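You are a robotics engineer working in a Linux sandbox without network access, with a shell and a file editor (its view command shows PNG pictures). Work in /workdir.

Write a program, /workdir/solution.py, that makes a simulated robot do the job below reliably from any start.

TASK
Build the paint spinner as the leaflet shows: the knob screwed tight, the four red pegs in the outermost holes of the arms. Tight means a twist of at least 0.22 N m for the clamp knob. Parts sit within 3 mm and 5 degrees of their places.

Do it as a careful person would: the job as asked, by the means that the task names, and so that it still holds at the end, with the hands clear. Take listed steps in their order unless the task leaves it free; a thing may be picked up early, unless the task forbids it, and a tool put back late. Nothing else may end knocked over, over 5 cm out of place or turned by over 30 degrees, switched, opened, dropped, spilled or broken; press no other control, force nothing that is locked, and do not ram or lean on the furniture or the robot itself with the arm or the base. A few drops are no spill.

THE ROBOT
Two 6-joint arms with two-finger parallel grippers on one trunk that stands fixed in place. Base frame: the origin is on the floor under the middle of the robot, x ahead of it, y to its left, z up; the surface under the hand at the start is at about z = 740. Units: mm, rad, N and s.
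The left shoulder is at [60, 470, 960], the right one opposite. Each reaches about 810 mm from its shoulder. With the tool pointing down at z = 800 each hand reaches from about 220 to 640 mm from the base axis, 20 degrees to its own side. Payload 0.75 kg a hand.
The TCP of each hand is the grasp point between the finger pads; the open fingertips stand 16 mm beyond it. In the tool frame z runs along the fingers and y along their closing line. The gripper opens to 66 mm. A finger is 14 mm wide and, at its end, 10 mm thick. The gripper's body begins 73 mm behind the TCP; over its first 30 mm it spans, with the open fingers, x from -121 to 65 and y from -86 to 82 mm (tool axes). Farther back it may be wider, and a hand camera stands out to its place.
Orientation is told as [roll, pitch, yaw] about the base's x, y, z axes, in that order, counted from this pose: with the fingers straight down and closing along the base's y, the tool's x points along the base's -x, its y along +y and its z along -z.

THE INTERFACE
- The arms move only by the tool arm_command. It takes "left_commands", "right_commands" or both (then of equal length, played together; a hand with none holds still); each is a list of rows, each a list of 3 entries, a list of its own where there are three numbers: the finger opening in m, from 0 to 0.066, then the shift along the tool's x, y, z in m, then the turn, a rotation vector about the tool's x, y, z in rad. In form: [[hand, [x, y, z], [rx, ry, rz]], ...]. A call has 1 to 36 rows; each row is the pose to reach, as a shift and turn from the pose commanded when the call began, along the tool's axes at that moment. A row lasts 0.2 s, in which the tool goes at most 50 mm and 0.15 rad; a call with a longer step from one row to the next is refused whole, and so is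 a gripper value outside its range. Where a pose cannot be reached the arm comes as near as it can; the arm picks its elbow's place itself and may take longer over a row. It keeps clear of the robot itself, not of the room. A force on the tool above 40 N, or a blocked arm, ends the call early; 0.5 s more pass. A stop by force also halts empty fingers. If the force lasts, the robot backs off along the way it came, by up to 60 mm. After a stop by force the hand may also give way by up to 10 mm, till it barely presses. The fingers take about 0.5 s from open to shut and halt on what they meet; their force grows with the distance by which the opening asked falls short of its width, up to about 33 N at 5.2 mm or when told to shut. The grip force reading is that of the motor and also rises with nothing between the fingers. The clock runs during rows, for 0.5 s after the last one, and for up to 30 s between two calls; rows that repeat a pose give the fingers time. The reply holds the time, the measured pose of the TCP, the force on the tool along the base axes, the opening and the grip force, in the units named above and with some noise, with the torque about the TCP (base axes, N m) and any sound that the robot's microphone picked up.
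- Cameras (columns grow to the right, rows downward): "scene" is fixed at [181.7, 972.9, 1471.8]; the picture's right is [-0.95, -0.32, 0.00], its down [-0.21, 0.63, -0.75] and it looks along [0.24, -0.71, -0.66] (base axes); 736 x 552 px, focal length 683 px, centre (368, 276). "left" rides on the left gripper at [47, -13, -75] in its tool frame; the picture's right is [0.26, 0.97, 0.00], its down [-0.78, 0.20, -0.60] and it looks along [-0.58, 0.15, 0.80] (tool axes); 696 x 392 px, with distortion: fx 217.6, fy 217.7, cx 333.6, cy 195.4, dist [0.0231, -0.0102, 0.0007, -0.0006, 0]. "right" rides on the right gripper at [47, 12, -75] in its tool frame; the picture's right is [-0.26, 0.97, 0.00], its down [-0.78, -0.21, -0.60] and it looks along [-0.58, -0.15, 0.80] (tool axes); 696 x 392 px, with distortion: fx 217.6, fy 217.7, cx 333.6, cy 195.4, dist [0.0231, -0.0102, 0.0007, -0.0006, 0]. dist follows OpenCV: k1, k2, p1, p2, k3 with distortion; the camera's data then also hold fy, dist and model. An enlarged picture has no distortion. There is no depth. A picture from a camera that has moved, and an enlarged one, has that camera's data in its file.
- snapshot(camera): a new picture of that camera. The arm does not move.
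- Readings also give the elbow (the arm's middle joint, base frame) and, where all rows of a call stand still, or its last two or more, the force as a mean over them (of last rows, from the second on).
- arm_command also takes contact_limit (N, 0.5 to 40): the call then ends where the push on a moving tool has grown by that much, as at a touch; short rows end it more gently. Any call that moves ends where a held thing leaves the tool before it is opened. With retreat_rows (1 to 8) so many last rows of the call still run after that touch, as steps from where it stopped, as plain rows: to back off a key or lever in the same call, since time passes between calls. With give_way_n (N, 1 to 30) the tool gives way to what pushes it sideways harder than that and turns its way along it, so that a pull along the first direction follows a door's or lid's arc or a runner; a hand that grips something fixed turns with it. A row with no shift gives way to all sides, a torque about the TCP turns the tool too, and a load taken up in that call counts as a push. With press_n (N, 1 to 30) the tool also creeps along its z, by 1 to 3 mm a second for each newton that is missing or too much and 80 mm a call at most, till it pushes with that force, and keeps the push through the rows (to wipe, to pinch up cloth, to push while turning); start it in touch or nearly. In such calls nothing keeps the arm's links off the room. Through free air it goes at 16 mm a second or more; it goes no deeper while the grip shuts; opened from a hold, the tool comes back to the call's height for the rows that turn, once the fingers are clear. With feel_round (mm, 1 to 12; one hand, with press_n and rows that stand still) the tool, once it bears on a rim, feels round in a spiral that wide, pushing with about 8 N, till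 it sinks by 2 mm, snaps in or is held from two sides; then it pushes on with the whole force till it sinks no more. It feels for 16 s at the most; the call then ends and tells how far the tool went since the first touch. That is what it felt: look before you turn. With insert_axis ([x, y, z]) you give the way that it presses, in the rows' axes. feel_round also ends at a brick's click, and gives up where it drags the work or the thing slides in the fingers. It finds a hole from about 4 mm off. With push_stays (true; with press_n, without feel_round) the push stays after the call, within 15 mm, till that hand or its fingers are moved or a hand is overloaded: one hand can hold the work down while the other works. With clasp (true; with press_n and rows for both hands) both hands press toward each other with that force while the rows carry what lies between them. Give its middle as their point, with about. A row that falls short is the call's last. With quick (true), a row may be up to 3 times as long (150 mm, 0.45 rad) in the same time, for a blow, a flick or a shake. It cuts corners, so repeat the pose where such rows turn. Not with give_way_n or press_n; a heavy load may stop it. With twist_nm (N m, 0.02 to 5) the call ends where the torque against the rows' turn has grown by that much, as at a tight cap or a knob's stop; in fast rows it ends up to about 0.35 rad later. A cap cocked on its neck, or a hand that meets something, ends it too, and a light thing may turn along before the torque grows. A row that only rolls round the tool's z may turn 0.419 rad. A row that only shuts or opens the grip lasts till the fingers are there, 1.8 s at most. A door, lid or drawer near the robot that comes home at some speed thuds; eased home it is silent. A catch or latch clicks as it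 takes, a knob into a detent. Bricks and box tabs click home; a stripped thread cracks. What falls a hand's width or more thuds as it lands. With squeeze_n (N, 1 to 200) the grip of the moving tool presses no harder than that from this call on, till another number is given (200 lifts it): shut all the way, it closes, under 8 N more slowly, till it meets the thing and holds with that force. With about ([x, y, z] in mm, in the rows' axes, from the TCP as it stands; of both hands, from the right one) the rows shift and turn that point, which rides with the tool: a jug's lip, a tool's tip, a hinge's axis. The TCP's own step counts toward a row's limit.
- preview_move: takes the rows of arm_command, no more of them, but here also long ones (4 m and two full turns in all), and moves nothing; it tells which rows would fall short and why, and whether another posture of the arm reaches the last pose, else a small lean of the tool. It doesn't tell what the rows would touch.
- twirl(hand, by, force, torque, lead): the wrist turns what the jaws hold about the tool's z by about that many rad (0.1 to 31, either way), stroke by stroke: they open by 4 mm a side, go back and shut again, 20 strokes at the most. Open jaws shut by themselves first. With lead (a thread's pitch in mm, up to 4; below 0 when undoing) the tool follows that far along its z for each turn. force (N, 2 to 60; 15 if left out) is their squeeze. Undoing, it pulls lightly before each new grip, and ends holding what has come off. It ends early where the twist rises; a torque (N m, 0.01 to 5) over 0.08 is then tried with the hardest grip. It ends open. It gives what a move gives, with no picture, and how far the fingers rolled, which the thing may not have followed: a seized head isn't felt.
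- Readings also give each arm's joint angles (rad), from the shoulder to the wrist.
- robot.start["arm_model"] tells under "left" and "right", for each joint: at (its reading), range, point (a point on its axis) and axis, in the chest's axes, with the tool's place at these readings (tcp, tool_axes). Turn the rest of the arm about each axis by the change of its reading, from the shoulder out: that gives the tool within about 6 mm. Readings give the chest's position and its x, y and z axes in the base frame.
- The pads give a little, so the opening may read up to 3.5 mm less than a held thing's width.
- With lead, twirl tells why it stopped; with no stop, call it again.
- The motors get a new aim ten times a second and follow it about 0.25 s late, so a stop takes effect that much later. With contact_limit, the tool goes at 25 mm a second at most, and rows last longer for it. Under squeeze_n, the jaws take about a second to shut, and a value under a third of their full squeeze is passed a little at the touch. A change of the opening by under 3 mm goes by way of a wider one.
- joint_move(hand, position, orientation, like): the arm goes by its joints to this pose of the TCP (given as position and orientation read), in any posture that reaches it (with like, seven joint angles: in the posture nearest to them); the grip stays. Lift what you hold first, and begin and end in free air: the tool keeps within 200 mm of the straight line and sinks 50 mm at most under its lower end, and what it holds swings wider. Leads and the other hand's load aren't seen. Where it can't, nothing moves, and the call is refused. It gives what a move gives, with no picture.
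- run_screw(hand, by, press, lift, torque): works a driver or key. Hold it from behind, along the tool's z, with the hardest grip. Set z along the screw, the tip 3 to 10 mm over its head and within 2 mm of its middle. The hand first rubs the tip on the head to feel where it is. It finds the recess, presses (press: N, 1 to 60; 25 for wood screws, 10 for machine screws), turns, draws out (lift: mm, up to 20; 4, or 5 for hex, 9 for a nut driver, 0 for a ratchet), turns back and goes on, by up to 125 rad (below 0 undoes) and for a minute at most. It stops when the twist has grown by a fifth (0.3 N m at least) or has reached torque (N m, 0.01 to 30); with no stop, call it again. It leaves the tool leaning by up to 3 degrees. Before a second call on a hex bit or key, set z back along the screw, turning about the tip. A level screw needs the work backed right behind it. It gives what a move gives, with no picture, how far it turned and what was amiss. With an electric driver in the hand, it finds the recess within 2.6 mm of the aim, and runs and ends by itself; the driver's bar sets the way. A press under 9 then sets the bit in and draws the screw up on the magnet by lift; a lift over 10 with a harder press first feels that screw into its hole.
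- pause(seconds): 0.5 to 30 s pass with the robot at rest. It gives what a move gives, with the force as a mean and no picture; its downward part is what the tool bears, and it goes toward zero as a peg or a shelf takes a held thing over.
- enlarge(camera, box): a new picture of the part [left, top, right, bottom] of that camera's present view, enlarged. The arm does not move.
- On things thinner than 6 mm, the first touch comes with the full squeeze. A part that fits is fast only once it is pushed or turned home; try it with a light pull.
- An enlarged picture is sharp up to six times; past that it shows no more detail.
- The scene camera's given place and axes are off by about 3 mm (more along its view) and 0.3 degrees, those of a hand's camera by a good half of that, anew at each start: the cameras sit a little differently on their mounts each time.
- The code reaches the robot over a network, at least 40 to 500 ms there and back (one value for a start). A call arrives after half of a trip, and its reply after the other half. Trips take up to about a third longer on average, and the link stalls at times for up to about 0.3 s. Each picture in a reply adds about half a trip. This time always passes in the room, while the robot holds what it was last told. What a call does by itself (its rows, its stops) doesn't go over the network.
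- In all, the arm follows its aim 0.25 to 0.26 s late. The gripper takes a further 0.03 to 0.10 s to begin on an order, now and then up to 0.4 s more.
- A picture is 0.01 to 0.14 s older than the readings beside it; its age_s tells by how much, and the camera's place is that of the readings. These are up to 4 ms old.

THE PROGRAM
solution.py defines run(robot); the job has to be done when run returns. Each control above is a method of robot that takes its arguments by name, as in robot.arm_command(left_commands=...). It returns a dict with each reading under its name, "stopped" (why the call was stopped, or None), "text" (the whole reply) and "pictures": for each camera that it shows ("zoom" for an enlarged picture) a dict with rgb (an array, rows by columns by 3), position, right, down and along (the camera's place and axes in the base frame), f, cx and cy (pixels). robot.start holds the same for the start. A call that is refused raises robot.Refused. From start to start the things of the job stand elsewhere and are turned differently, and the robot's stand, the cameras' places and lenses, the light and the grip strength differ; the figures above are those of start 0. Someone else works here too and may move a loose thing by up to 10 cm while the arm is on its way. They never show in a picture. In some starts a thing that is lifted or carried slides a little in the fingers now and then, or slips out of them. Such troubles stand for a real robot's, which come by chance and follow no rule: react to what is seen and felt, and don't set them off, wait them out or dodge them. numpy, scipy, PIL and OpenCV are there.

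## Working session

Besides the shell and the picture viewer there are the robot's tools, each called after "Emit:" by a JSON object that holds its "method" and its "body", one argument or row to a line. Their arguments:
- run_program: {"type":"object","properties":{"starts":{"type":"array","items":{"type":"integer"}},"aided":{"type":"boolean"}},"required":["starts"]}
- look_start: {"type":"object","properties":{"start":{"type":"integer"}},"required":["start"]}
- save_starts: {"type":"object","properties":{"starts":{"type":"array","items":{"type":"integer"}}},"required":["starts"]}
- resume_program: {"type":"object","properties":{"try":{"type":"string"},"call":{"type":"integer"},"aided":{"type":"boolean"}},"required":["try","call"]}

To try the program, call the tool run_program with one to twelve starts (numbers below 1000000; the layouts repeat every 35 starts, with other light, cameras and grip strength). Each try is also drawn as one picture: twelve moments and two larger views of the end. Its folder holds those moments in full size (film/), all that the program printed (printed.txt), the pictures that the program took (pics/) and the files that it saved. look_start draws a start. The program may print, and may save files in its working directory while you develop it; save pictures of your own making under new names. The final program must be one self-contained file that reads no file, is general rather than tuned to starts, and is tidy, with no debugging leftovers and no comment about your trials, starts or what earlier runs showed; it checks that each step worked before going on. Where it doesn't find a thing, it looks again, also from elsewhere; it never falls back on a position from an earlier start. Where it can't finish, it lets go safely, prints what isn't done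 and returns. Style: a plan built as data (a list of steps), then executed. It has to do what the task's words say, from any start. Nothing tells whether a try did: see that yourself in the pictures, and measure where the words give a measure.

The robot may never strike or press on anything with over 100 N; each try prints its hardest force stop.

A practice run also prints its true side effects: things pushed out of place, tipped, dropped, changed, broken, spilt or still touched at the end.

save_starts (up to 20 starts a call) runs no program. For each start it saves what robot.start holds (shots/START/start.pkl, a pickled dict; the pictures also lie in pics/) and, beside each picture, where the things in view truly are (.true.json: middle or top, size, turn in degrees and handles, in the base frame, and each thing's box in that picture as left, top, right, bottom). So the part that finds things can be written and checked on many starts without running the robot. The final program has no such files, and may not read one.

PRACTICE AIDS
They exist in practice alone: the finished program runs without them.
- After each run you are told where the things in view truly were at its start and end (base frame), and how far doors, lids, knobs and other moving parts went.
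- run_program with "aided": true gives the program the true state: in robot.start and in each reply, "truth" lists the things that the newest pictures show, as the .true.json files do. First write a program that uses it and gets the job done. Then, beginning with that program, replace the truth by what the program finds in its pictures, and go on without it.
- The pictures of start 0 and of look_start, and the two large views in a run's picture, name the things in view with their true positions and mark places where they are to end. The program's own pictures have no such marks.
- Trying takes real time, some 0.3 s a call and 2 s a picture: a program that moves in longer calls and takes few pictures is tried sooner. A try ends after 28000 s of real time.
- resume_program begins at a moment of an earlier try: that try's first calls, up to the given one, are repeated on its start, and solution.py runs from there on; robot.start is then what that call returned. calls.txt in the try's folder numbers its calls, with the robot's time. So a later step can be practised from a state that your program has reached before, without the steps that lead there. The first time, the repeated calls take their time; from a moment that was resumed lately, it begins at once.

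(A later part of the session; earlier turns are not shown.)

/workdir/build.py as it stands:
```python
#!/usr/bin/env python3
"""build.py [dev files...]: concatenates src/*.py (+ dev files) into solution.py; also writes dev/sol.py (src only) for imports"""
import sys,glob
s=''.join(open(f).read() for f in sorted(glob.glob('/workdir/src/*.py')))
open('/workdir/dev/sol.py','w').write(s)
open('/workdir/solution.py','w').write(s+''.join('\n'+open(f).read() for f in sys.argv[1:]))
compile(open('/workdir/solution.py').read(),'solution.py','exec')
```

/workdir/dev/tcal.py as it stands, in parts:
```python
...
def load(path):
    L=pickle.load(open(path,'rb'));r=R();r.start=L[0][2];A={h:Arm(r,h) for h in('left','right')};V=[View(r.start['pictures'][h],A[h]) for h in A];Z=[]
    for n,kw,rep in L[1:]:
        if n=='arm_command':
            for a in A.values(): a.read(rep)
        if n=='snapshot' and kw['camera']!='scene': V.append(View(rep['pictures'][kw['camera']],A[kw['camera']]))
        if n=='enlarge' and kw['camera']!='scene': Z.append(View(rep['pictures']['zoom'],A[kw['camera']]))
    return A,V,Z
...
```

Emit:
{"method": "run_program", "body": {
  "starts": [0,39,58]
}}

```text
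start 0: the program ran to its end; ended at 157 s after 141 calls; force stops 0; side effects: none; picture: runs/033_start0/film.png
truly, at the start (base frame, mm): spinner foot middle [351.0, 153.0, 777.0], turned 6.0 degrees; splash bowl middle [455.0, 456.0, 788.0], turned 16.0 degrees; ball bearing middle [421.0, -148.0, 751.0], turned -161.0 degrees; spinner hub middle [310.0, -215.0, 772.0], turned 97.0 degrees; blue spinner arm middle [468.0, 30.0, 752.0], turned 175.0 degrees; orange spinner arm middle [495.0, -312.0, 752.0], turned -3.0 degrees; carrier peg middle [485.0, 169.0, 766.0], turned 154.0 degrees; carrier peg middle [590.0, -44.0, 766.0], turned -94.0 degrees; carrier peg middle [314.0, -14.0, 766.0], turned 11.0 degrees; carrier peg middle [610.0, 87.0, 766.0], turned -25.0 degrees; clamp knob middle [605.0, -177.0, 755.0], turned 69.0 degrees; spinner board middle [441.0, 133.0, 743.0], turned -91.0 degrees; peg holder middle [541.0, -159.0, 753.0], turned -91.0 degrees; spinner leaflet middle [747.0, 127.0, 873.0], turned -89.0 degrees
truly, at the end (base frame, mm): spinner foot middle [351.0, 153.0, 777.0], turned 6.0 degrees; splash bowl middle [455.0, 456.0, 788.0], turned 16.0 degrees; ball bearing middle [421.0, -148.0, 751.0], turned -161.0 degrees; spinner hub middle [310.0, -215.0, 772.0], turned 97.0 degrees; blue spinner arm middle [468.0, 30.0, 752.0], turned 175.0 degrees; orange spinner arm middle [495.0, -312.0, 752.0], turned -3.0 degrees; carrier peg middle [485.0, 169.0, 766.0], turned 154.0 degrees; carrier peg middle [590.0, -44.0, 766.0], turned -94.0 degrees; carrier peg middle [314.0, -14.0, 766.0], turned 11.0 degrees; carrier peg middle [610.0, 87.0, 766.0], turned -25.0 degrees; clamp knob middle [605.0, -177.0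, 755.0], turned 69.0 degrees; spinner board middle [441.0, 133.0, 743.0], turned -91.0 degrees; peg holder middle [541.0, -159.0, 753.0], turned -91.0 degrees; spinner leaflet middle [747.0, 127.0, 873.0], turned -89.0 degrees
826

start 39: the program ran to its end; ended at 179 s after 141 calls; force stops 0; side effects: none; picture: runs/033_start39/film.png
truly, at the start (base frame, mm): spinner foot middle [413.0, 181.0, 777.0], turned -153.0 degrees; splash bowl middle [426.0, 462.0, 788.0], turned 74.0 degrees; ball bearing middle [305.0, 2.0, 751.0], turned -169.0 degrees; spinner hub middle [312.0, -156.0, 772.0], turned 149.0 degrees; blue spinner arm middle [368.0, -145.0, 752.0], turned -90.0 degrees; orange spinner arm middle [423.0, -145.0, 752.0], turned -90.0 degrees; carrier peg middle [485.0, 68.0, 766.0], turned 117.0 degrees; carrier peg middle [351.0, 57.0, 766.0], turned -164.0 degrees; carrier peg middle [478.0, -21.0, 766.0], turned -7.0 degrees; carrier peg middle [274.0, -279.0, 766.0], turned 58.0 degrees; clamp knob middle [335.0, -299.0, 755.0], turned -23.0 degrees; spinner board middle [398.0, 145.0, 743.0], turned -90.0 degrees; peg holder middle [503.0, -145.0, 753.0], turned -90.0 degrees; spinner leaflet middle [695.0, 145.0, 873.0], turned -90.0 degrees
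truly, at the end (base frame, mm): spinner foot middle [413.0, 181.0, 777.0], turned -153.0 degrees; splash bowl middle [426.0, 462.0, 788.0], turned 74.0 degrees; ball bearing middle [305.0, 2.0, 751.0], turned -169.0 degrees; spinner hub middle [312.0, -156.0, 772.0], turned 149.0 degrees; blue spinner arm middle [368.0, -145.0, 752.0], turned -90.0 degrees; orange spinner arm middle [423.0, -145.0, 752.0], turned -90.0 degrees; carrier peg middle [485.0, 68.0, 766.0], turned 117.0 degrees; carrier peg middle [351.0, 57.0, 766.0], turned -164.0 degrees; carrier peg middle [274.0, -279.0, 766.0], turned 58.0 degrees; clamp knob middle [335.0, -299.0, 755.0], turned -23.0 degrees; spinner board middle [398.0, 145.0, 743.0], turned -90.0 degrees; spinner leaflet middle [695.0, 145.0, 873.0], turned -90.0 degrees; peg holder middle [503.0, -145.0, 753.0], turned -90.0 degrees
356

start 58: the program ran to its end; ended at 217 s after 141 calls; force stops 0; side effects: none; picture: runs/033_start58/film.png
truly, at the start (base frame, mm): spinner foot middle [380.0, 156.0, 777.0], turned 111.0 degrees; splash bowl middle [467.0, 524.0, 788.0], turned 20.0 degrees; ball bearing middle [315.0, -222.0, 751.0], turned 32.0 degrees; spinner hub middle [571.0, 110.0, 772.0], turned -8.0 degrees; blue spinner arm middle [418.0, -95.0, 752.0], turned -90.0 degrees; orange spinner arm middle [473.0, -95.0, 752.0], turned -90.0 degrees; carrier peg middle [627.0, -186.0, 766.0], turned 171.0 degrees; carrier peg middle [616.0, 49.0, 766.0], turned 95.0 degrees; carrier peg middle [501.0, 194.0, 766.0], turned -5.0 degrees; carrier peg middle [322.0, -82.0, 766.0], turned -132.0 degrees; clamp knob middle [316.0, -141.0, 755.0], turned 126.0 degrees; spinner board middle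 [448.0, 195.0, 743.0], turned -90.0 degrees; peg holder middle [553.0, -95.0, 753.0], turned -90.0 degrees
truly, at the end (base frame, mm): spinner foot middle [380.0, 156.0, 777.0], turned 111.0 degrees; splash bowl middle [467.0, 524.0, 788.0], turned 20.0 degrees; ball bearing middle [315.0, -222.0, 751.0], turned 32.0 degrees; spinner hub middle [571.0, 110.0, 772.0], turned -8.0 degrees; blue spinner arm middle [418.0, -95.0, 752.0], turned -90.0 degrees; orange spinner arm middle [473.0, -95.0, 752.0], turned -90.0 degrees; carrier peg middle [627.0, -186.0, 766.0], turned 171.0 degrees; carrier peg middle [616.0, 49.0, 766.0], turned 95.0 degrees; carrier peg middle [501.0, 194.0, 766.0], turned -5.0 degrees; carrier peg middle [322.0, -82.0, 766.0], turned -132.0 degrees; clamp knob middle [316.0, -141.0, 755.0], turned 126.0 degrees; spinner board middle [448.0, 195.0, 743.0], turned -90.0 degrees; spinner leaflet middle [745.0, 195.0, 873.0], turned -90.0 degrees; peg holder middle [553.0, -95.0, 753.0], turned -90.0 degrees
312
```

```bash
cd /workdir; python - <<'E'
import pickle,numpy as np,glob
np.set_printoptions(precision=2,suppress=True,linewidth=220)
for k,f in enumerate(sorted(glob.glob('runs/033_*/j.pkl'))):
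    L=pickle.load(open(f,'rb'));print(f)
    tags=sorted({l[0] for l in L})
    for t in tags:
        d=np.array([np.r_[L[i][2]-L[i-1][2],(L[i][1]-L[i-1][1])[[0,1,3,4,5,6]]*1000,L[i][4]-L[i-1][4]] for i in range(1,len(L)) if L[i][0]==t])
        if t!='go': print('%8s'%t,'mean',d.mean(0)[:3],'sd',d.std(0),'dt %.1f'%d[:,-1].mean())
    if k==0:
        for l in L[:25]+[l for l in L if l[0]=='d_jm']: print(l[0],l[2],(l[1][[0,1,3,4,5,6]]*1000).astype(int))
E
```

```text
runs/033_start0/j.pkl
  a_step mean [ 0.09  0.01 -0.7 ] sd [0.31 0.19 0.3  1.   1.17 0.93 0.   1.8  0.   0.08] dt 1.1
  a_zero mean [-0.12  0.05 -0.31] sd [0.11 0.09 0.13 0.71 0.78 0.86 0.   0.33 0.   0.  ] dt 1.0
 b_step1 mean [-0.01  0.01 -1.09] sd [0.41 0.37 0.58 0.86 0.79 2.06 0.   1.89 0.   0.05] dt 0.8
 c_step5 mean [-0.04  0.03 -1.01] sd [0.33 0.28 0.51 0.86 1.05 1.88 0.24 2.55 0.   0.05] dt 1.6
    d_jm mean [ 0.05 -0.03 -0.81] sd [0.23 0.23 0.52 0.48 1.57 0.99 0.66 2.   0.24 0.05] dt 0.8
 e_limit mean [-0.02  0.   -1.04] sd [0.23 0.27 0.41 0.48 1.27 1.58 0.48 1.62 0.   0.05] dt 1.0
 f_quick mean [-0.01 -0.01 -0.96] sd [0.27 0.17 0.45 0.   0.98 1.4  0.24 1.49 0.24 0.05] dt 1.0
  g_move mean [-0.24  0.21 -1.79] sd [0.38 0.31 1.33 0.   2.71 2.75 0.   2.65 0.   0.05] dt 1.0
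go [428.9 200.8 893.4] [ 630  443 1511    0 1208   28]
a_step [429.2 200.8 892.4] [ 630  445 1513    0 1204   28]
a_zero [429.  200.9 892.1] [ 630  445 1513    0 1203   28]
a_zero [428.8 200.8 891.7] [ 630  445 1515    0 1203   28]
a_step [428.5 201.1 890.9] [ 630  445 1517    0 1201   28]
a_zero [428.3 201.1 890.6] [ 630  447 1517    0 1201   28]
a_zero [428.2 201.  890.1] [ 630  447 1518    0 1201   28]
a_step [428.3 200.9 889.7] [ 630  447 1518    0 1197   28]
a_zero [428.3 201.1 889.5] [ 630  447 1520    0 1197   28]
a_zero [428.2 201.2 889.2] [ 630  447 1520    0 1196   28]
a_step [427.9 201.3 888. ] [ 630  450 1520    0 1196   28]
a_zero [427.8 201.3 887.8] [ 630  450 1522    0 1196   28]
a_zero [427.8 201.3 887.6] [ 630  450 1522    0 1196   28]
a_step [428.4 201.  886.9] [ 632  452 1522    0 1190   28]
a_zero [428.3 201.1 886.6] [ 632  452 1522    0 1190   28]
a_zero [428.1 201.1 886.4] [ 632  452 1522    0 1190   28]
a_step [427.9 201.2 885.9] [ 630  452 1524    0 1189   28]
a_zero [427.7 201.3 885.6] [ 630  452 1524    0 1189   28]
a_zero [427.9 201.3 884.9] [ 630  454 1524    0 1189   28]
a_step [428.3 201.1 884.7] [ 630  454 1525    0 1185   28]
a_zero [428.2 201.1 884.4] [ 630  454 1525    0 1185   28]
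a_zero [427.9 201.3 884.2] [ 632  456 1525    0 1185   28]
a_step [428.  201.5 883.4] [ 632  456 1527    0 1182   28]
a_zero [427.9 201.6 883.1] [ 632  456 1529    0 1182   28]
a_zero [427.7 201.7 882.9] [ 630  456 1529    0 1182   28]
d_jm [427.7 201.2 890. ] [ 630  443 1524    0 1196   30]
d_jm [427.5 201.6 888. ] [ 630  449 1524    0 1196   30]
d_jm [427.5 201.6 888. ] [ 630  449 1524    2 1196   30]
d_jm [427.7 201.7 887.4] [ 630  449 1524    2 1194   30]
d_jm [427.8 201.6 886.9] [ 630  450 1524    2 1192   30]
d_jm [428.2 201.3 885.8] [ 630  452 1524    2 1190   30]
d_jm [427.9 201.2 884.7] [ 630  452 1527    2 1183   30]
d_jm [428.1 201.1 884.3] [ 630  454 1527    2 1182   30]
d_jm [428.4 200.9 883.9] [ 630  454 1529    2 1180   30]
d_jm [428.6 200.9 882.5] [ 630  456 1529    2 1176   30]
d_jm [428.8 200.7 881.4] [ 630  459 1529    2 1173   30]
d_jm [428.8 200.8 880.9] [ 630  459 1531    2 1173   30]
d_jm [429.2 200.7 879.7] [ 630  461 1531    2 1169   30]
d_jm [428.9 201.2 878.6] [ 630  463 1532    2 1166   30]
d_jm [428.8 200.7 877.4] [ 630  464 1534    2 1164   30]
d_jm [428.8 200.7 877.1] [ 630  464 1534    2 1162   30]
runs/033_start39/j.pkl
  a_step mean [ 0.1  -0.05 -0.69] sd [0.27 0.26 0.51 0.   1.   1.17 0.   2.24 0.   0.03] dt 1.2
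  a_zero mean [-0.11  0.07 -0.33] sd [0.14 0.1  0.11 0.   0.7  0.79 0.24 0.68 0.   0.06] dt 1.2
 b_step1 mean [-0.07  0.11 -1.04] sd [0.36 0.29 0.59 0.48 1.54 1.59 0.   2.17 0.   0.02] dt 1.0
 c_step5 mean [-0.06  0.04 -0.88] sd [0.21 0.16 0.48 0.   1.13 1.4  0.66 2.1  0.48 0.04] dt 1.8
    d_jm mean [-0.02  0.01 -0.98] sd [0.24 0.23 0.44 0.   0.88 1.32 0.   1.42 0.24 0.06] dt 1.0
 e_limit mean [-0.05  0.02 -0.98] sd [0.35 0.19 0.54 0.   1.17 1.87 0.71 2.28 0.   0.04] dt 1.2
 f_quick mean [-0.04  0.03 -1.06] sd [0.28 0.16 0.4  0.   0.85 1.27 0.48 1.82 0.48 0.07] dt 1.2
  g_move mean [-0.22  0.12 -1.61] sd [0.33 0.26 0.73 0.48 1.89 2.28 0.71 1.62 0.   0.04] dt 1.2
runs/033_start58/j.pkl
  a_step mean [ 0.2  -0.05 -0.7 ] sd [0.26 0.19 0.4  0.66 0.93 0.97 0.99 1.73 0.66 0.07] dt 1.4
  a_zero mean [-0.14  0.08 -0.39] sd [0.15 0.13 0.14 0.48 0.86 0.86 0.   0.7  0.   0.07] dt 1.5
 b_step1 mean [ 0.04  0.04 -0.98] sd [0.23 0.29 0.39 0.48 1.27 1.17 0.   1.45 0.   0.06] dt 1.2
 c_step5 mean [-0.04  0.09 -1.08] sd [0.36 0.25 0.51 1.11 1.24 1.32 0.48 2.52 0.66 0.07] dt 2.1
    d_jm mean [-0.04  0.   -1.02] sd [0.35 0.22 0.35 0.48 0.88 1.22 0.   1.24 0.   0.09] dt 1.3
 e_limit mean [ 0.05 -0.03 -0.99] sd [0.27 0.2  0.53 0.   1.31 1.49 0.48 1.7  0.   0.05] dt 1.5
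 f_quick mean [ 0.   -0.04 -1.01] sd [0.25 0.19 0.47 0.   0.93 1.75 0.24 1.87 0.   0.07] dt 1.4
  g_move mean [-0.17  0.19 -1.73] sd [0.25 0.26 0.91 0.48 2.26 1.8  0.   2.51 0.71 0.12] dt 1.5
```

```bash
cd /workdir && ./build.py && wc -l src/*.py solution.py && cat src/b_arm.py
```

```text
   101 src/a_geometry.py
   192 src/b_arm.py
   104 src/c_view.py
   102 src/e_shapes.py
   132 src/f_parts.py
    95 src/g_fit.py
   117 src/h_calibration.py
    76 src/i_search.py
   256 src/j_planner.py
   232 src/k_bench.py
   336 src/l_hands.py
   388 src/m_builder.py
  2131 solution.py
  4262 total


# ---------------------------------------------------------------- arms

SHOULDER = {"left": np.array([60.0, 470, 960]), "right": np.array([60.0, -470, 960])}
ELBOW = np.array([59.55, 0, 300])
FOREARM = 300.0
HAND = 199.7
JOINT_LOW = np.array([-3.0, -1.75, 0.36, -1.5, 0.2, -2.8])
JOINT_HIGH = np.array([3.0, 1.2, 3.0, 1.5, 2.1, 2.8])
BODY_EDGE = np.array([150.0, 860.0])  # x and z of the upper front edge of the robot's own frame
LAG_GAIN = np.array([0.5, 0.6, 0.45, 0.45, 0.35, 0.35])
WIDE_OPEN = 66.0


def forward(side, q):
    R = rot_z(q[0]) @ rot_y(q[1])
    p = SHOULDER[side] + R @ ELBOW
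    R = R @ rot_y(q[2])
    p = p + R[:, 2] * FOREARM
    R = R @ rot_z(q[3]) @ rot_y(q[4]) @ rot_z(q[5])
    return pose(R, p + R[:, 2] * HAND)


def inverse(side, T, least_bend=0.0):
    """Joint angles for a tool pose, elbow up; out of reach, the elbow comes out straight."""
    wrist = T[:3, 3] - HAND * T[:3, 2] - SHOULDER[side]
    upper, kink = norm(ELBOW), np.arctan2(ELBOW[0], ELBOW[2])
    bend = np.arccos(np.clip((wrist @ wrist - upper ** 2 - FOREARM ** 2) / (2 * upper * FOREARM), -1, np.cos(least_bend)))
    lift = (np.arctan2(np.hypot(wrist[0], wrist[1]), wrist[2])
            - np.arctan2(FOREARM * np.sin(bend), upper + FOREARM * np.cos(bend)))
    M = (rot_z(heading(wrist)) @ rot_y(lift + bend)).T @ T[:3, :3]
    return np.array([heading(wrist), lift - kink, bend + kink, np.arctan2(M[1, 2], M[0, 2]),
                     np.arccos(np.clip(M[2, 2], -1, 1)), np.arctan2(M[2, 1], -M[2, 0])])


def weight_levers(q):
    """How far out the weight hangs from each joint, roughly and from a middle posture, in m."""
    hand = 0.1 * np.sin(q[1] + q[2] + q[4])
    fore = 0.2 * np.sin(q[1] + q[2]) + hand / 2
    return np.array([0, 0.25 * np.sin(q[1] + 0.2) + fore - 0.3, fore - 0.2, 0.1 * np.sin(q[3]), hand, 0])


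def usual_lag(q, way):
    """By how much the joints trail their command, from weight and friction, when moving that way."""
    levers = weight_levers(q)
    sag = np.array([0, 7.0, 3.5, 0, 0, 0]) + np.array([0, 45, 68, 0, 136, 0]) * levers
    friction = np.array([1.5, 17.5 + 40 * levers[1], 4.5, 1.5, 3.0, 3.0])
    return (way * friction - sag) / 1000


def read_pose(reply, side):
    R = Rotation.from_euler("xyz", reply[side + "_orientation"]).as_matrix() @ FINGERS_DOWN
    return pose(R, reply[side + "_position"])


class Arm:
    """One arm, moved in true poses: joint offsets, sag and friction are made up for."""

    def __init__(self, robot, side):
        self.robot, self.side = robot, side
        self.sign = 1 if side == "left" else -1
        self.offsets = np.zeros(6)
        self.flex = np.zeros(6)
        self.given_mount = inv(read_pose(robot.start, side)) @ camera_pose(robot.start["pictures"][side])
        self.mount = self.given_mount
        self.opening = WIDE_OPEN
        self.partner = None
        self.read(robot.start)
        self.take_up()
        self.extra_lag = np.zeros((2, 6))

    def read(self, reply):
        self.q = inverse(self.side, read_pose(reply, self.side))
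        self.width = reply[self.side + "_opening"]
        self.force = np.array(reply.get(self.side + "_mean force", reply[self.side + "_contact_force"]))
        self.stopped = reply["stopped"]
        self.reply = reply

    def pose_at(self, q):
        return forward(self.side, q + self.offsets + self.flex * weight_levers(q))

    @property
    def T(self):
        return self.pose_at(self.q)

    def joints(self, T):
        q = inverse(self.side, T, 0.12) - self.offsets
        return q - self.flex * weight_levers(q)

    def strain(self, T):
        """How awkward a tool pose is, by the stretch of the elbow and the twist of the wrist; inf out of reach."""
        q = self.joints(T)
        if np.any(q < JOINT_LOW) or np.any(q > JOINT_HIGH):
            return np.inf
        if T[0, 3] < 400:
            points = apply(forward(self.side, q), hand_skin(self.sign, WIDE_OPEN)[::5])
            if np.hypot(*np.maximum(points[:, ::2] - BODY_EDGE, 0).T).min() < 27:
                return np.inf
        return (max(0.0, 0.8 - q[2]) / 0.25) ** 2 + (q[3] / 1.5) ** 2 + (q[5] / 3.2) ** 4

    def send(self, rows, **options):
        self.read(self.robot.arm_command(**{self.side + "_commands": rows}, **options))
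        self.command = self.command @ pose(rot(rows[-1][2]), 1000 * np.array(rows[-1][1]))
        self.partner.read(self.reply)
        if self.stopped:
            self.take_up()
            self.partner.take_up()
        elif "out of reach" in self.reply["text"]:
            wanted, self.command = self.command, forward(self.side, self.q + usual_lag(self.q, 0))
            if norm(wanted[:3, 3] - self.command[:3, 3]) > 25:
                raise Trouble(f"the {self.side} hand falls short of its aim")

    def take_up(self):
        """Notes that the robot has made the measured pose the commanded one."""
        self.command = forward(self.side, self.q)

    def resync(self):
        """In free air: commands the present pose outright, so that the command is known exactly."""
        T = forward(self.side, self.q + usual_lag(self.q, 0))
        with contextlib.suppress(self.robot.Refused):
            self.read(self.robot.joint_move(
                hand=self.side, position=list(T[:3, 3]), like=list(self.reply[self.side + "_joint angles"]),
                orientation=list(Rotation.from_matrix(T[:3, :3] @ FINGERS_DOWN).as_euler("xyz"))))
            self.command = forward(self.side, self.q) if self.stopped else T
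            self.extra_lag[:] = 0

    def aim(self, joint_rows):
        """Commands these joint angles, a row each."""
        for part in np.array_split(joint_rows, -(-len(joint_rows) // 36)):
            moves = [inv(self.command) @ forward(self.side, q) for q in part]
            self.send([[self.opening / 1000, list(D[:3, 3] / 1000), list(rotvec(D))] for D in moves])
            if self.stopped:
                raise Trouble(f"the {self.side} hand was stopped: {self.stopped}")

    def nudge(self, shift):
        """Shifts the command as it stands, and with it the push on whatever the hand holds."""
        self.aim([inverse(self.side, shifted(self.command, s * shift)) for s in (0.5, 1, 1)])

    def relax(self):
        """Aims at the middle of the joints' play, so that the tool neither presses nor creeps off."""
        self.aim([self.q + usual_lag(self.q, 0) + self.extra_lag.mean(0)] * 2)

    def follow(self, path, free=True):
        """Runs along true poses, a row each.  In free air it learns how the joints trail."""
        start = q = self.q
        aims, way = [inverse(self.side, self.command)], np.zeros(6)
        lag = aims[0] - q
        for T in path:
            step = self.joints(T) - q
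            q = q + step
            way = np.clip(way + step / 0.002, -1, 1)
            wanted = usual_lag(q, np.sign(step)) + np.where(step > 0, *self.extra_lag)
            lag = lag + (wanted - lag) * np.minimum(abs(step) / 0.002, 1)
            D = inv(forward(self.side, aims[-1])) @ forward(self.side, q + lag)
            aims += list(np.linspace(aims[-1], q + lag, 2 + int(max(norm(D[:3, 3]) / 45, norm(rotvec(D)) / 0.13)))[1:])
        self.aim(aims[1:] + aims[-1:])
        if abs(self.q - start).max() > 0.3:
            self.extra_lag *= 0.5
        elif free:
            learnt = LAG_GAIN * np.clip(q - self.q, -0.012, 0.012)
            self.extra_lag += [learnt * np.clip(way, 0.25, 1), learnt * np.clip(-way, 0.25, 1)]

    def line(self, start, goal, speed):
        """Poses on the straight way from start to goal, eased at both ends; speed is in mm a row."""
        q0, q1 = inverse(self.side, start), inverse(self.side, goal)
        turn = max(norm(rotvec(inv(start) @ goal)), abs(q1[5] - q0[5]))
        rows = max(norm(goal[:3, 3] - start[:3, 3]) / speed, turn / min(0.12, speed * 0.006))
        count = int(np.ceil(rows)) + (2 if rows > 2 else 0) or 1
        pace = np.minimum(np.minimum(np.arange(1, count + 1), np.arange(count, 0, -1)), 3.0)
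        path = []
        for s in np.cumsum(pace) / pace.sum():
            R = start[:3, :3] @ rot(rotvec(inv(start) @ goal) * s)
            if turn > 1.5:
                R = forward(self.side, q0 + s * (q1 - q0))[:3, :3]
            path.append(pose(R, start[:3, 3] + s * (goal[:3, 3] - start[:3, 3])))
        return path

    def move(self, goal, speed=30.0, free=True):
        self.follow(self.line(self.T, goal, speed), free)

    def settle(self, goal, within=0.7, tries=5, speed=8.0):
        """Moves to goal and corrects till the readings agree with it."""
        for _ in range(tries):
            self.move(goal, speed)
            if norm(self.T[:3, 3] - goal[:3, 3]) < within:
                break

    def fingers(self, opening, **options):
        self.opening = float(np.clip(opening, 0, WIDE_OPEN))
        self.send([[self.opening / 1000, [0, 0, 0], [0, 0, 0]]] * 2, **options)
        return self.width
```

```bash
cd /workdir && cat src/l_hands.py
```

```text
# ---------------------------------------------------------------- taking and setting parts

STEADY = (4, 4, 1.5, 0.01, 0.01, 0.05)
IN_FINGERS = (2, 1, 1.5, 0.006, 0.04, 0.006)
BY_THE_RIM = (2, 0.3, 2, 0.02, 0.03, 0.02)
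ON_ITS_SEAT = (0.5, 0.5, 4, 0.02, 0.02, 0.1)
IN_ITS_HOLE = (1, 1, 0.7, 0.02, 0.02, 0.1)
TIPPING = (0.5, 0.5, 0.5, 0.003, 0.1, 0.1)
BEARING_UNDER_ARMS = pose(p=(0, 0, -28))
# Ways in which a part may have moved in the fingers: a swivel and a slide toward the tips.
SLIPS = [(0, 0), (0, 4), (0, -4), (0.2, 0), (-0.2, 0), (0, 8), (0, -8), (0.45, 0), (-0.45, 0)]


def first_of(measured, assumed):
    return assumed if measured is None else measured


def sits(T, target):
    """Whether a part at T is in its place, as far as pictures tell."""
    off = inv(target) @ T
    return norm(off[:2, 3]) < 2.5 and abs(off[2, 3]) < 2.8 and angle(off[:3, 2], UP) < 0.08


def fresh_spot(misses, sight):
    """Where to try next, from the measured place of a seat; that is least sure along the line of sight."""
    grid, sight = np.array(list(itertools.product(steps(-4, 4, 0.25), repeat=2))), unit(sight[:2])

    def nearness(spots, to):
        return np.exp(-0.5 * ((spots - to) ** 2).sum(-1) / 0.8 ** 2)

    along, across = grid @ sight, grid @ (sight[::-1] * (1, -1))
    chance = np.exp(-0.5 * ((along / 1.6) ** 2 + (across / 0.9) ** 2))
    for miss in misses:
        chance *= 1 - 0.9 * nearness(grid, miss)
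    return grid[(nearness(grid[:, None], grid) @ chance).argmax()]


class Hands(Bench):
    """Takes one part at a time, keeps track of it in the fingers and sets it down."""

    def review(self, arm, near):
        """Checks that the loose things round a point are still there; tells which have moved."""
        view, moved = self.snapshot(arm), []
        if self.held:
            view.screens = [(self.held.shape, view.tool @ self.in_hand)]
        for thing in self.but(self.held):
            if thing.loose and norm(thing.at - near) < 150 + thing.shape.radius:
                shown, whole = (len(outline(v, thing.shape, thing.T, others)[0])
                                for v, others in ((view, self.screens(thing)), (view.unmasked(), ())))
                if shown > 0.5 * whole and fit([view], thing.shape, thing.T, STEADY, self.screens(thing), 5)[1] < 0.4:
                    reach = 120 + thing.shape.radius
                    area = (*(thing.at[:2] - reach), *(thing.at[:2] + reach))
                    merit, T = self.search(thing, [view], candidates([view], thing.name, area, 4))
                    if merit > SEEN and norm(T[:3, 3] - thing.at) > 6:
                        thing.T, moved = T, moved + [thing]
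        return moved

    def take(self, thing, reach):
        """Looks at a part from close by and grips it."""
        arm, grip, tool = reach.grip.arm, reach.grip, reach.tool
        on_part = inv(reach.T) @ tool
        self.travel(arm, shifted(tool, (120 if self.in_bowl(thing.at) else 75) * UP))
        arm.fingers(grip.opening, squeeze_n=200)
        if self.review(arm, thing.at):
            raise Trouble("something has been moved")
        views = []
        for height in (45, 20):
            arm.settle(shifted(tool, height * UP), 3.0, 2, 15)
            views.append(self.picture(arm, thing, apply(tool, PAD)))
            T, support = self.fit_resting(thing, views, 8)
            if support < SEEN:
                thing.lost = True
                raise Trouble(f"the {thing.name} is not where it was")
            thing.T = T
            tool = turned_like(T, on_part, tool, symmetry(thing.name))
        tool[2, 3] += max(0.0, min(self.floor(thing) - thing.at[2], 3))
        for tolerance in (3, 4, 6):
            arm.settle(shifted(tool, 6 * UP), 1.0, 4)
            arm.move(tool, 3, free=False)
            if arm.T[2, 3] - tool[2, 3] < -0.5 or norm(arm.T[:2, 3] - tool[:2, 3]) > 1.5:
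                arm.move(tool, 3, free=False)
            arm.relax()
            if norm(arm.T[:3, 3] - tool[:3, 3]) < tolerance:
                break
        else:
            raise Trouble(f"the fingers do not get round the {thing.name}")
        width = arm.fingers(0)
        self.held, self.grip, thing.loose = thing, grip, True
        self.in_hand = inv(turned_like(thing.T, grip.on_part(), tool, symmetry(thing.name))) @ thing.T
        if not self.gripping():
            self.let_go()
            thing.lost = True
            raise Trouble(f"the fingers closed to {width:.0f} mm on the {thing.name}")

    def floor(self, thing):
        """The height of the board or the table, whichever is nearer to a thing's bottom."""
        return min(BOARD_Z, TABLE_Z, key=lambda z: abs(z - thing.at[2]))

    def gripping(self):
        return max(self.grip.width - 4.5, 1.2) < self.grip.arm.width < self.grip.width + 3

    def lift(self, height=20):
        arm = self.grip.arm
        arm.move(shifted(arm.T, height * UP), 5, free=False)
        self.check_grip()

    def bring(self, goal):
        self.travel(self.grip.arm, goal)
        self.check_grip()

    def check_grip(self):
        if not self.gripping():
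            raise Trouble(f"the {self.held.name} has slipped")

    def picture(self, arm, thing, point):
        """A closeup of a small thing, or of a big one round a point."""
        if thing.shape.radius < 30:
            return self.closeup(arm, thing.skin.mean(0), thing.shape.size / 2 + 22)
        return self.closeup(arm, point, 130 if thing.name == "bowl" else 70)

    def measure_held(self, view):
        """Finds how the held part sits in the fingers; it may have slid or swivelled between the pads."""
        thing, best = self.held, (None, 0.0)
        shape, spread, reach, turn = (SHAPES["collar"], BY_THE_RIM, 2, 0.15) if thing.name == "bowl" else (
            thing.shape, IN_FINGERS, 4, 0.0)
        for swivel, slide in SLIPS:
            in_hand = pose(rot_y(swivel), PAD + (0, 0, slide)) @ pose(p=-PAD) @ self.in_hand
            thing.T = view.tool @ in_hand
            T, support = fit([view], shape, thing.T, spread, self.screens(thing), reach, turn, inv(in_hand) @ pose(p=PAD))
            best = (T, support) if support > best[1] + 0.05 else best
            if best[1] > 0.68:
                break
        if best[1] < SEEN or not self.gripping():
            raise Trouble(f"the {thing.name} is not seen in the fingers")
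        thing.T, self.in_hand = best[0], inv(view.tool) @ best[0]
        view.screens = [(thing.shape, thing.T)]

    def lower(self, tool, free, push):
        """Lowers the hand in short steps to a pose and a little beyond, or till it bears on something.
        Above the height free nothing is in the way."""
        arm = self.grip.arm
        for height in steps(-push, arm.T[2, 3] - tool[2, 3], 3.0)[-2::-1]:
            arm.move(shifted(tool, height * UP), 3, free=height > free)
            if arm.T[2, 3] - tool[2, 3] - height > 2.5 and height < free:
                break

    def let_go(self):
        arm, thing = self.grip.arm, self.held
        thing.T, self.held = arm.T @ self.in_hand, None
        arm.relax()
        arm.fingers(self.grip.opening)
        arm.move(shifted(arm.T, 45 * UP), 8, free=False)

    def stand(self, reach):
        """Stands the held part on the board."""
        arm, thing = self.grip.arm, self.held
        self.bring(shifted(reach.tool, 50 * UP))
        if self.review(arm, reach.T[:3, 3]):
            raise Trouble("something has been moved")
        arm.move(shifted(reach.tool, 15 * UP), 10)
        self.measure_held(self.held_picture())
        tool = turned_like(reach.T, inv(self.in_hand), reach.tool, symmetry(thing.name))
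        arm.settle(shifted(tool, 6 * UP), 1.5, 2)
        self.lower(tool, 3, 3)
        self.let_go()
        self.check_resting(thing, self.picture(arm, thing, apply(tool, PAD)))

    def check_resting(self, thing, view):
        """Measures where a thing that was let go has come to rest."""
        T, support = self.fit_resting(thing, [view], 10)
        if support > SEEN:
            thing.T = T
        else:
            self.find(thing)

    def locate(self, seat, views, reach=5.0, turn=0.06, doubt=4.0):
        """Measures a seat by the part that carries it; gives its pose, or None if it is not seen.
        The spinner as a whole is taken to have shifted and turned as that part has."""
        parent, pivot = self.named(seat.on), pose(p=seat.at)
        spins = parent.name in ROTOR
        tilt = 0.012 if spins and seat.part != "peg" else 0.003
        spread = (doubt, doubt, 1.2 if spins else 0.7, tilt, tilt, 0.1)
        shape, screens = SHAPES[seat.sight or seat.on], self.screens(parent)
        T, support = fit(views, shape, parent.T, spread, screens, reach, turn * spins)
        if support < 0.85 and len(views) > 1:
            alone = fit(views[-1:], shape, parent.T, spread, screens, 6, turn * spins)
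            T, support = alone if alone[1] > support + 0.1 else (T, support)
        if support < SEEN:
            return None
        axis, moved = pose(p=parent.at), np.r_[T[:2, 3] - parent.at[:2], 0]
        spin = axis @ pose(rot_z(rotvec(inv(parent.T) @ T)[2])) @ inv(axis)
        for thing in self.things:
            if thing.name in HOLDS and not thing.loose:
                thing.T = shifted(spin @ thing.T if thing.name in ROTOR else thing.T, moved)
        return T @ pivot

    def line_up(self, seat, tool, turn):
        """Brings the held part over its seat and measures both; gives the seat's pose and the tool's for it."""
        arm, thing = self.grip.arm, self.held
        over, views, target = (seat.depth + 13) * UP, [], self.place_of(seat)
        if thing.name == "bowl":
            self.bring(shifted(tool, over + 20 * UP))
        else:
            aside = [(cost, shifted(tool, over) @ pose(p=(-15, y * arm.sign, -30))) for cost, y in ((3, 0), (0, 38), (1, -38))]
            self.bring(min(aside, key=lambda option: option[0] + arm.strain(option[1]))[1])
            views = [self.closeup(arm, target[:3, 3], 20 if seat.sight else 45)]
            views[0].screens = [(thing.shape, arm.T @ self.in_hand)]
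            target = self.locate(seat, views, 7, 0.8 if seat.on == "hub" else 0.15)
            if target is None:
                target = self.locate(seat, views, 7, 0.8)
            if target is None:
                raise Trouble(f"the {seat.on} is not seen")
        self.measure_held(self.held_picture())
        tool = turned_like(target @ turn, inv(self.in_hand), tool, symmetry(thing.name))
        arm.move(shifted(tool, over + 20 * UP), 12)
        for _ in range(3):
            arm.settle(shifted(tool, over), 1.5, 2, 6)
            view = self.held_picture()
            self.measure_held(view)
            measured = self.locate(seat, views + [view], 2 if views else 6)
            if measured is None and not views:
                foot = self.named("foot")
                foot.loose = foot.lost = True
                raise Trouble("the foot is not seen under the bowl")
            target = first_of(measured, target)
            before, tool = tool, turned_like(target @ turn, inv(self.in_hand), tool, symmetry(thing.name))
            if norm(tool[:3, 3] - before[:3, 3]) < 5:
                break
        return target, tool

    def work_in(self, seat, target, tool, misses):
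        """Lowers the held part on its seat, and tells whether it sits.  Where it bears short of it, it is lifted a
        little and tried close by: at a fresh spot if it has missed, round about if it has entered and catches."""
        arm, caught = self.grip.arm, None
        for peck in range(9):
            if caught is None:
                aim = shifted(tool, np.r_[fresh_spot(misses, target[:3, 3] - apply(tool, arm.mount[:3, 3])), 0])
                arm.settle(shifted(aim, (seat.depth + 3) * UP), 0.6, 4, 4)
            else:
                aim = shifted(tool, caught * (1, 1, 0) + 1.8 * rot_z(2.4 * peck)[:, 0])
                arm.move(shifted(aim, (caught[2] + 2.5) * UP), 3, free=False)
            self.lower(aim, seat.depth + 1, 3)
            off = arm.T[:3, 3] - tool[:3, 3]
            if off[2] < 2.8:
                misses.append(off[:2])
                break
            if off[2] > seat.depth - 3.5:
                misses.append(off[:2])
                caught = None
            elif caught is None or off[2] < caught[2] - 2:
                caught = off
        view = self.held_picture()
        self.measure_held(view)
        return sits(self.held.T, self.recheck(seat, view, target))

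    def ease_in(self, seat, target, tool, misses):
        """Lowers the held peg into its hole by sight, and tells whether it is in.  It must not bear on the
        arm: the rotor tips at a touch, and in falling back it throws out the other pegs."""
        arm, peg, bar = self.grip.arm, self.held, self.named(seat.on)
        at_rest, outward = target @ inv(pose(p=seat.at)), unit((target[:3, :3] @ seat.at)[:2])
        spot = (0.3 - (0.5 * np.sign(misses[-1] @ outward - 0.3) if misses else 0.0)) * outward
        arm.settle(shifted(tool, np.r_[spot, seat.depth + 3]), 0.8, 3, 4)
        arm.fingers(0, squeeze_n=1)
        for slack in np.linspace(1.0, 2.0, 28):
            view = self.held_picture()
            peg.T = view.tool @ self.in_hand
            clear = peg.at[2] - apply(at_rest, seat.at)[2] > seat.depth + 1.5
            if clear:
                self.measure_held(view)
            view.screens = [(peg.shape, peg.T)]
            T, support = fit([view], bar.shape, at_rest, TIPPING, self.screens(bar), 2, 0.0, BEARING_UNDER_ARMS)
            at_rest = T if clear else at_rest
            off, dip = peg.at - apply(T, seat.at), (apply(at_rest, seat.at) - apply(T, seat.at))[2]
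            if support < SEEN or dip > slack and off[2] > seat.depth - 2.5:
                misses.append(off[:2])
                break
            if off[2] > seat.depth - 1.6:
                miss = spot - off[:2]
                ready = abs(miss @ outward) < slack / 2 and norm(miss) < 1.2 * slack and off[2] < seat.depth + 1.6
                rise = seat.depth + (-2.4 if ready else 0.4) - off[2]
                step = np.r_[miss, rise * (abs(rise) > 0.8)]
            elif abs(dip) > slack:
                step = np.clip(dip, -2, 2) * np.r_[-0.7 * outward, 1]
            elif off[2] > 2.8:
                step = -min(2.8, off[2] - 1.5, seat.depth - 0.5 - off[2]) * UP
            else:
                return True
            arm.move(shifted(arm.T, step), 1.5)
        arm.fingers(0, squeeze_n=4)
        arm.move(shifted(arm.T, (seat.depth + 6 + dip - off[2]) * UP), 1.5, free=False)
        arm.fingers(0, squeeze_n=200)
        return False

    def seat(self, seat, reach):
        """Lines the held part up over its seat by sight, lowers it on and lets go."""
        arm, thing, tool, misses = self.grip.arm, self.held, reach.tool, []
        turn = pose((inv(self.named(seat.on).T) @ reach.T)[:3, :3])
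        for _ in range(4):
            target, tool = self.line_up(seat, tool, turn)
            if (self.ease_in if thing.name == "peg" else self.work_in)(seat, target, tool, misses):
                break
            self.lift(max(0.0, tool[2, 3] + seat.depth + 10 - arm.T[2, 3]))
        else:
            raise Trouble(f"the {thing.name} does not go on")
        self.let_go()
        self.check_seated(arm, thing, seat, target)

    def recheck(self, seat, view, target):
        """A seat's pose now; those on the rotor give way at a touch."""
        return first_of(self.locate(seat, [view], 2, doubt=1.0), target) if seat.on in ROTOR else target

    def held_picture(self):
        arm, thing = self.grip.arm, self.held
        return self.closeup(arm, apply(arm.T @ self.in_hand, 10 * UP), 50 if thing.shape.radius > 30 else 36)

    def seen_on(self, seat, thing, view, target):
        """Whether a view shows a part on its seat; if so, it counts as a part of the spinner from now on."""
        spread = {"bowl": STEADY, "peg": IN_ITS_HOLE}.get(thing.name, ON_ITS_SEAT)
        guess = turned_like(target, np.eye(4), thing.T, 0.0)
        T, support = fit([view], thing.shape, guess, spread, self.screens(thing), 2, 0.8 if thing.name == "hub" else 0.0)
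        if support < SEEN or not sits(T, target) or thing.name == "peg" and (support < 0.52 or view.redness(T) < 0.5):
            return False
        thing.T, thing.loose, thing.lost = turned_like(self.place_of(seat), np.eye(4), T, 0.0), False, False
        return True

    def place_of(self, seat):
        return self.named(seat.on).T @ pose(p=seat.at)

    def check_seated(self, arm, thing, seat, target):
        """Looks whether a part that was let go sits in its place."""
        view = self.closeup(arm, target[:3, 3] + 10 * UP, 130 if thing.name == "bowl" else 50)
        if not self.seen_on(seat, thing, view, self.recheck(seat, view, target)):
            thing.lost = thing.loose
            raise Trouble(f"the {thing.name} is not in its place")
```

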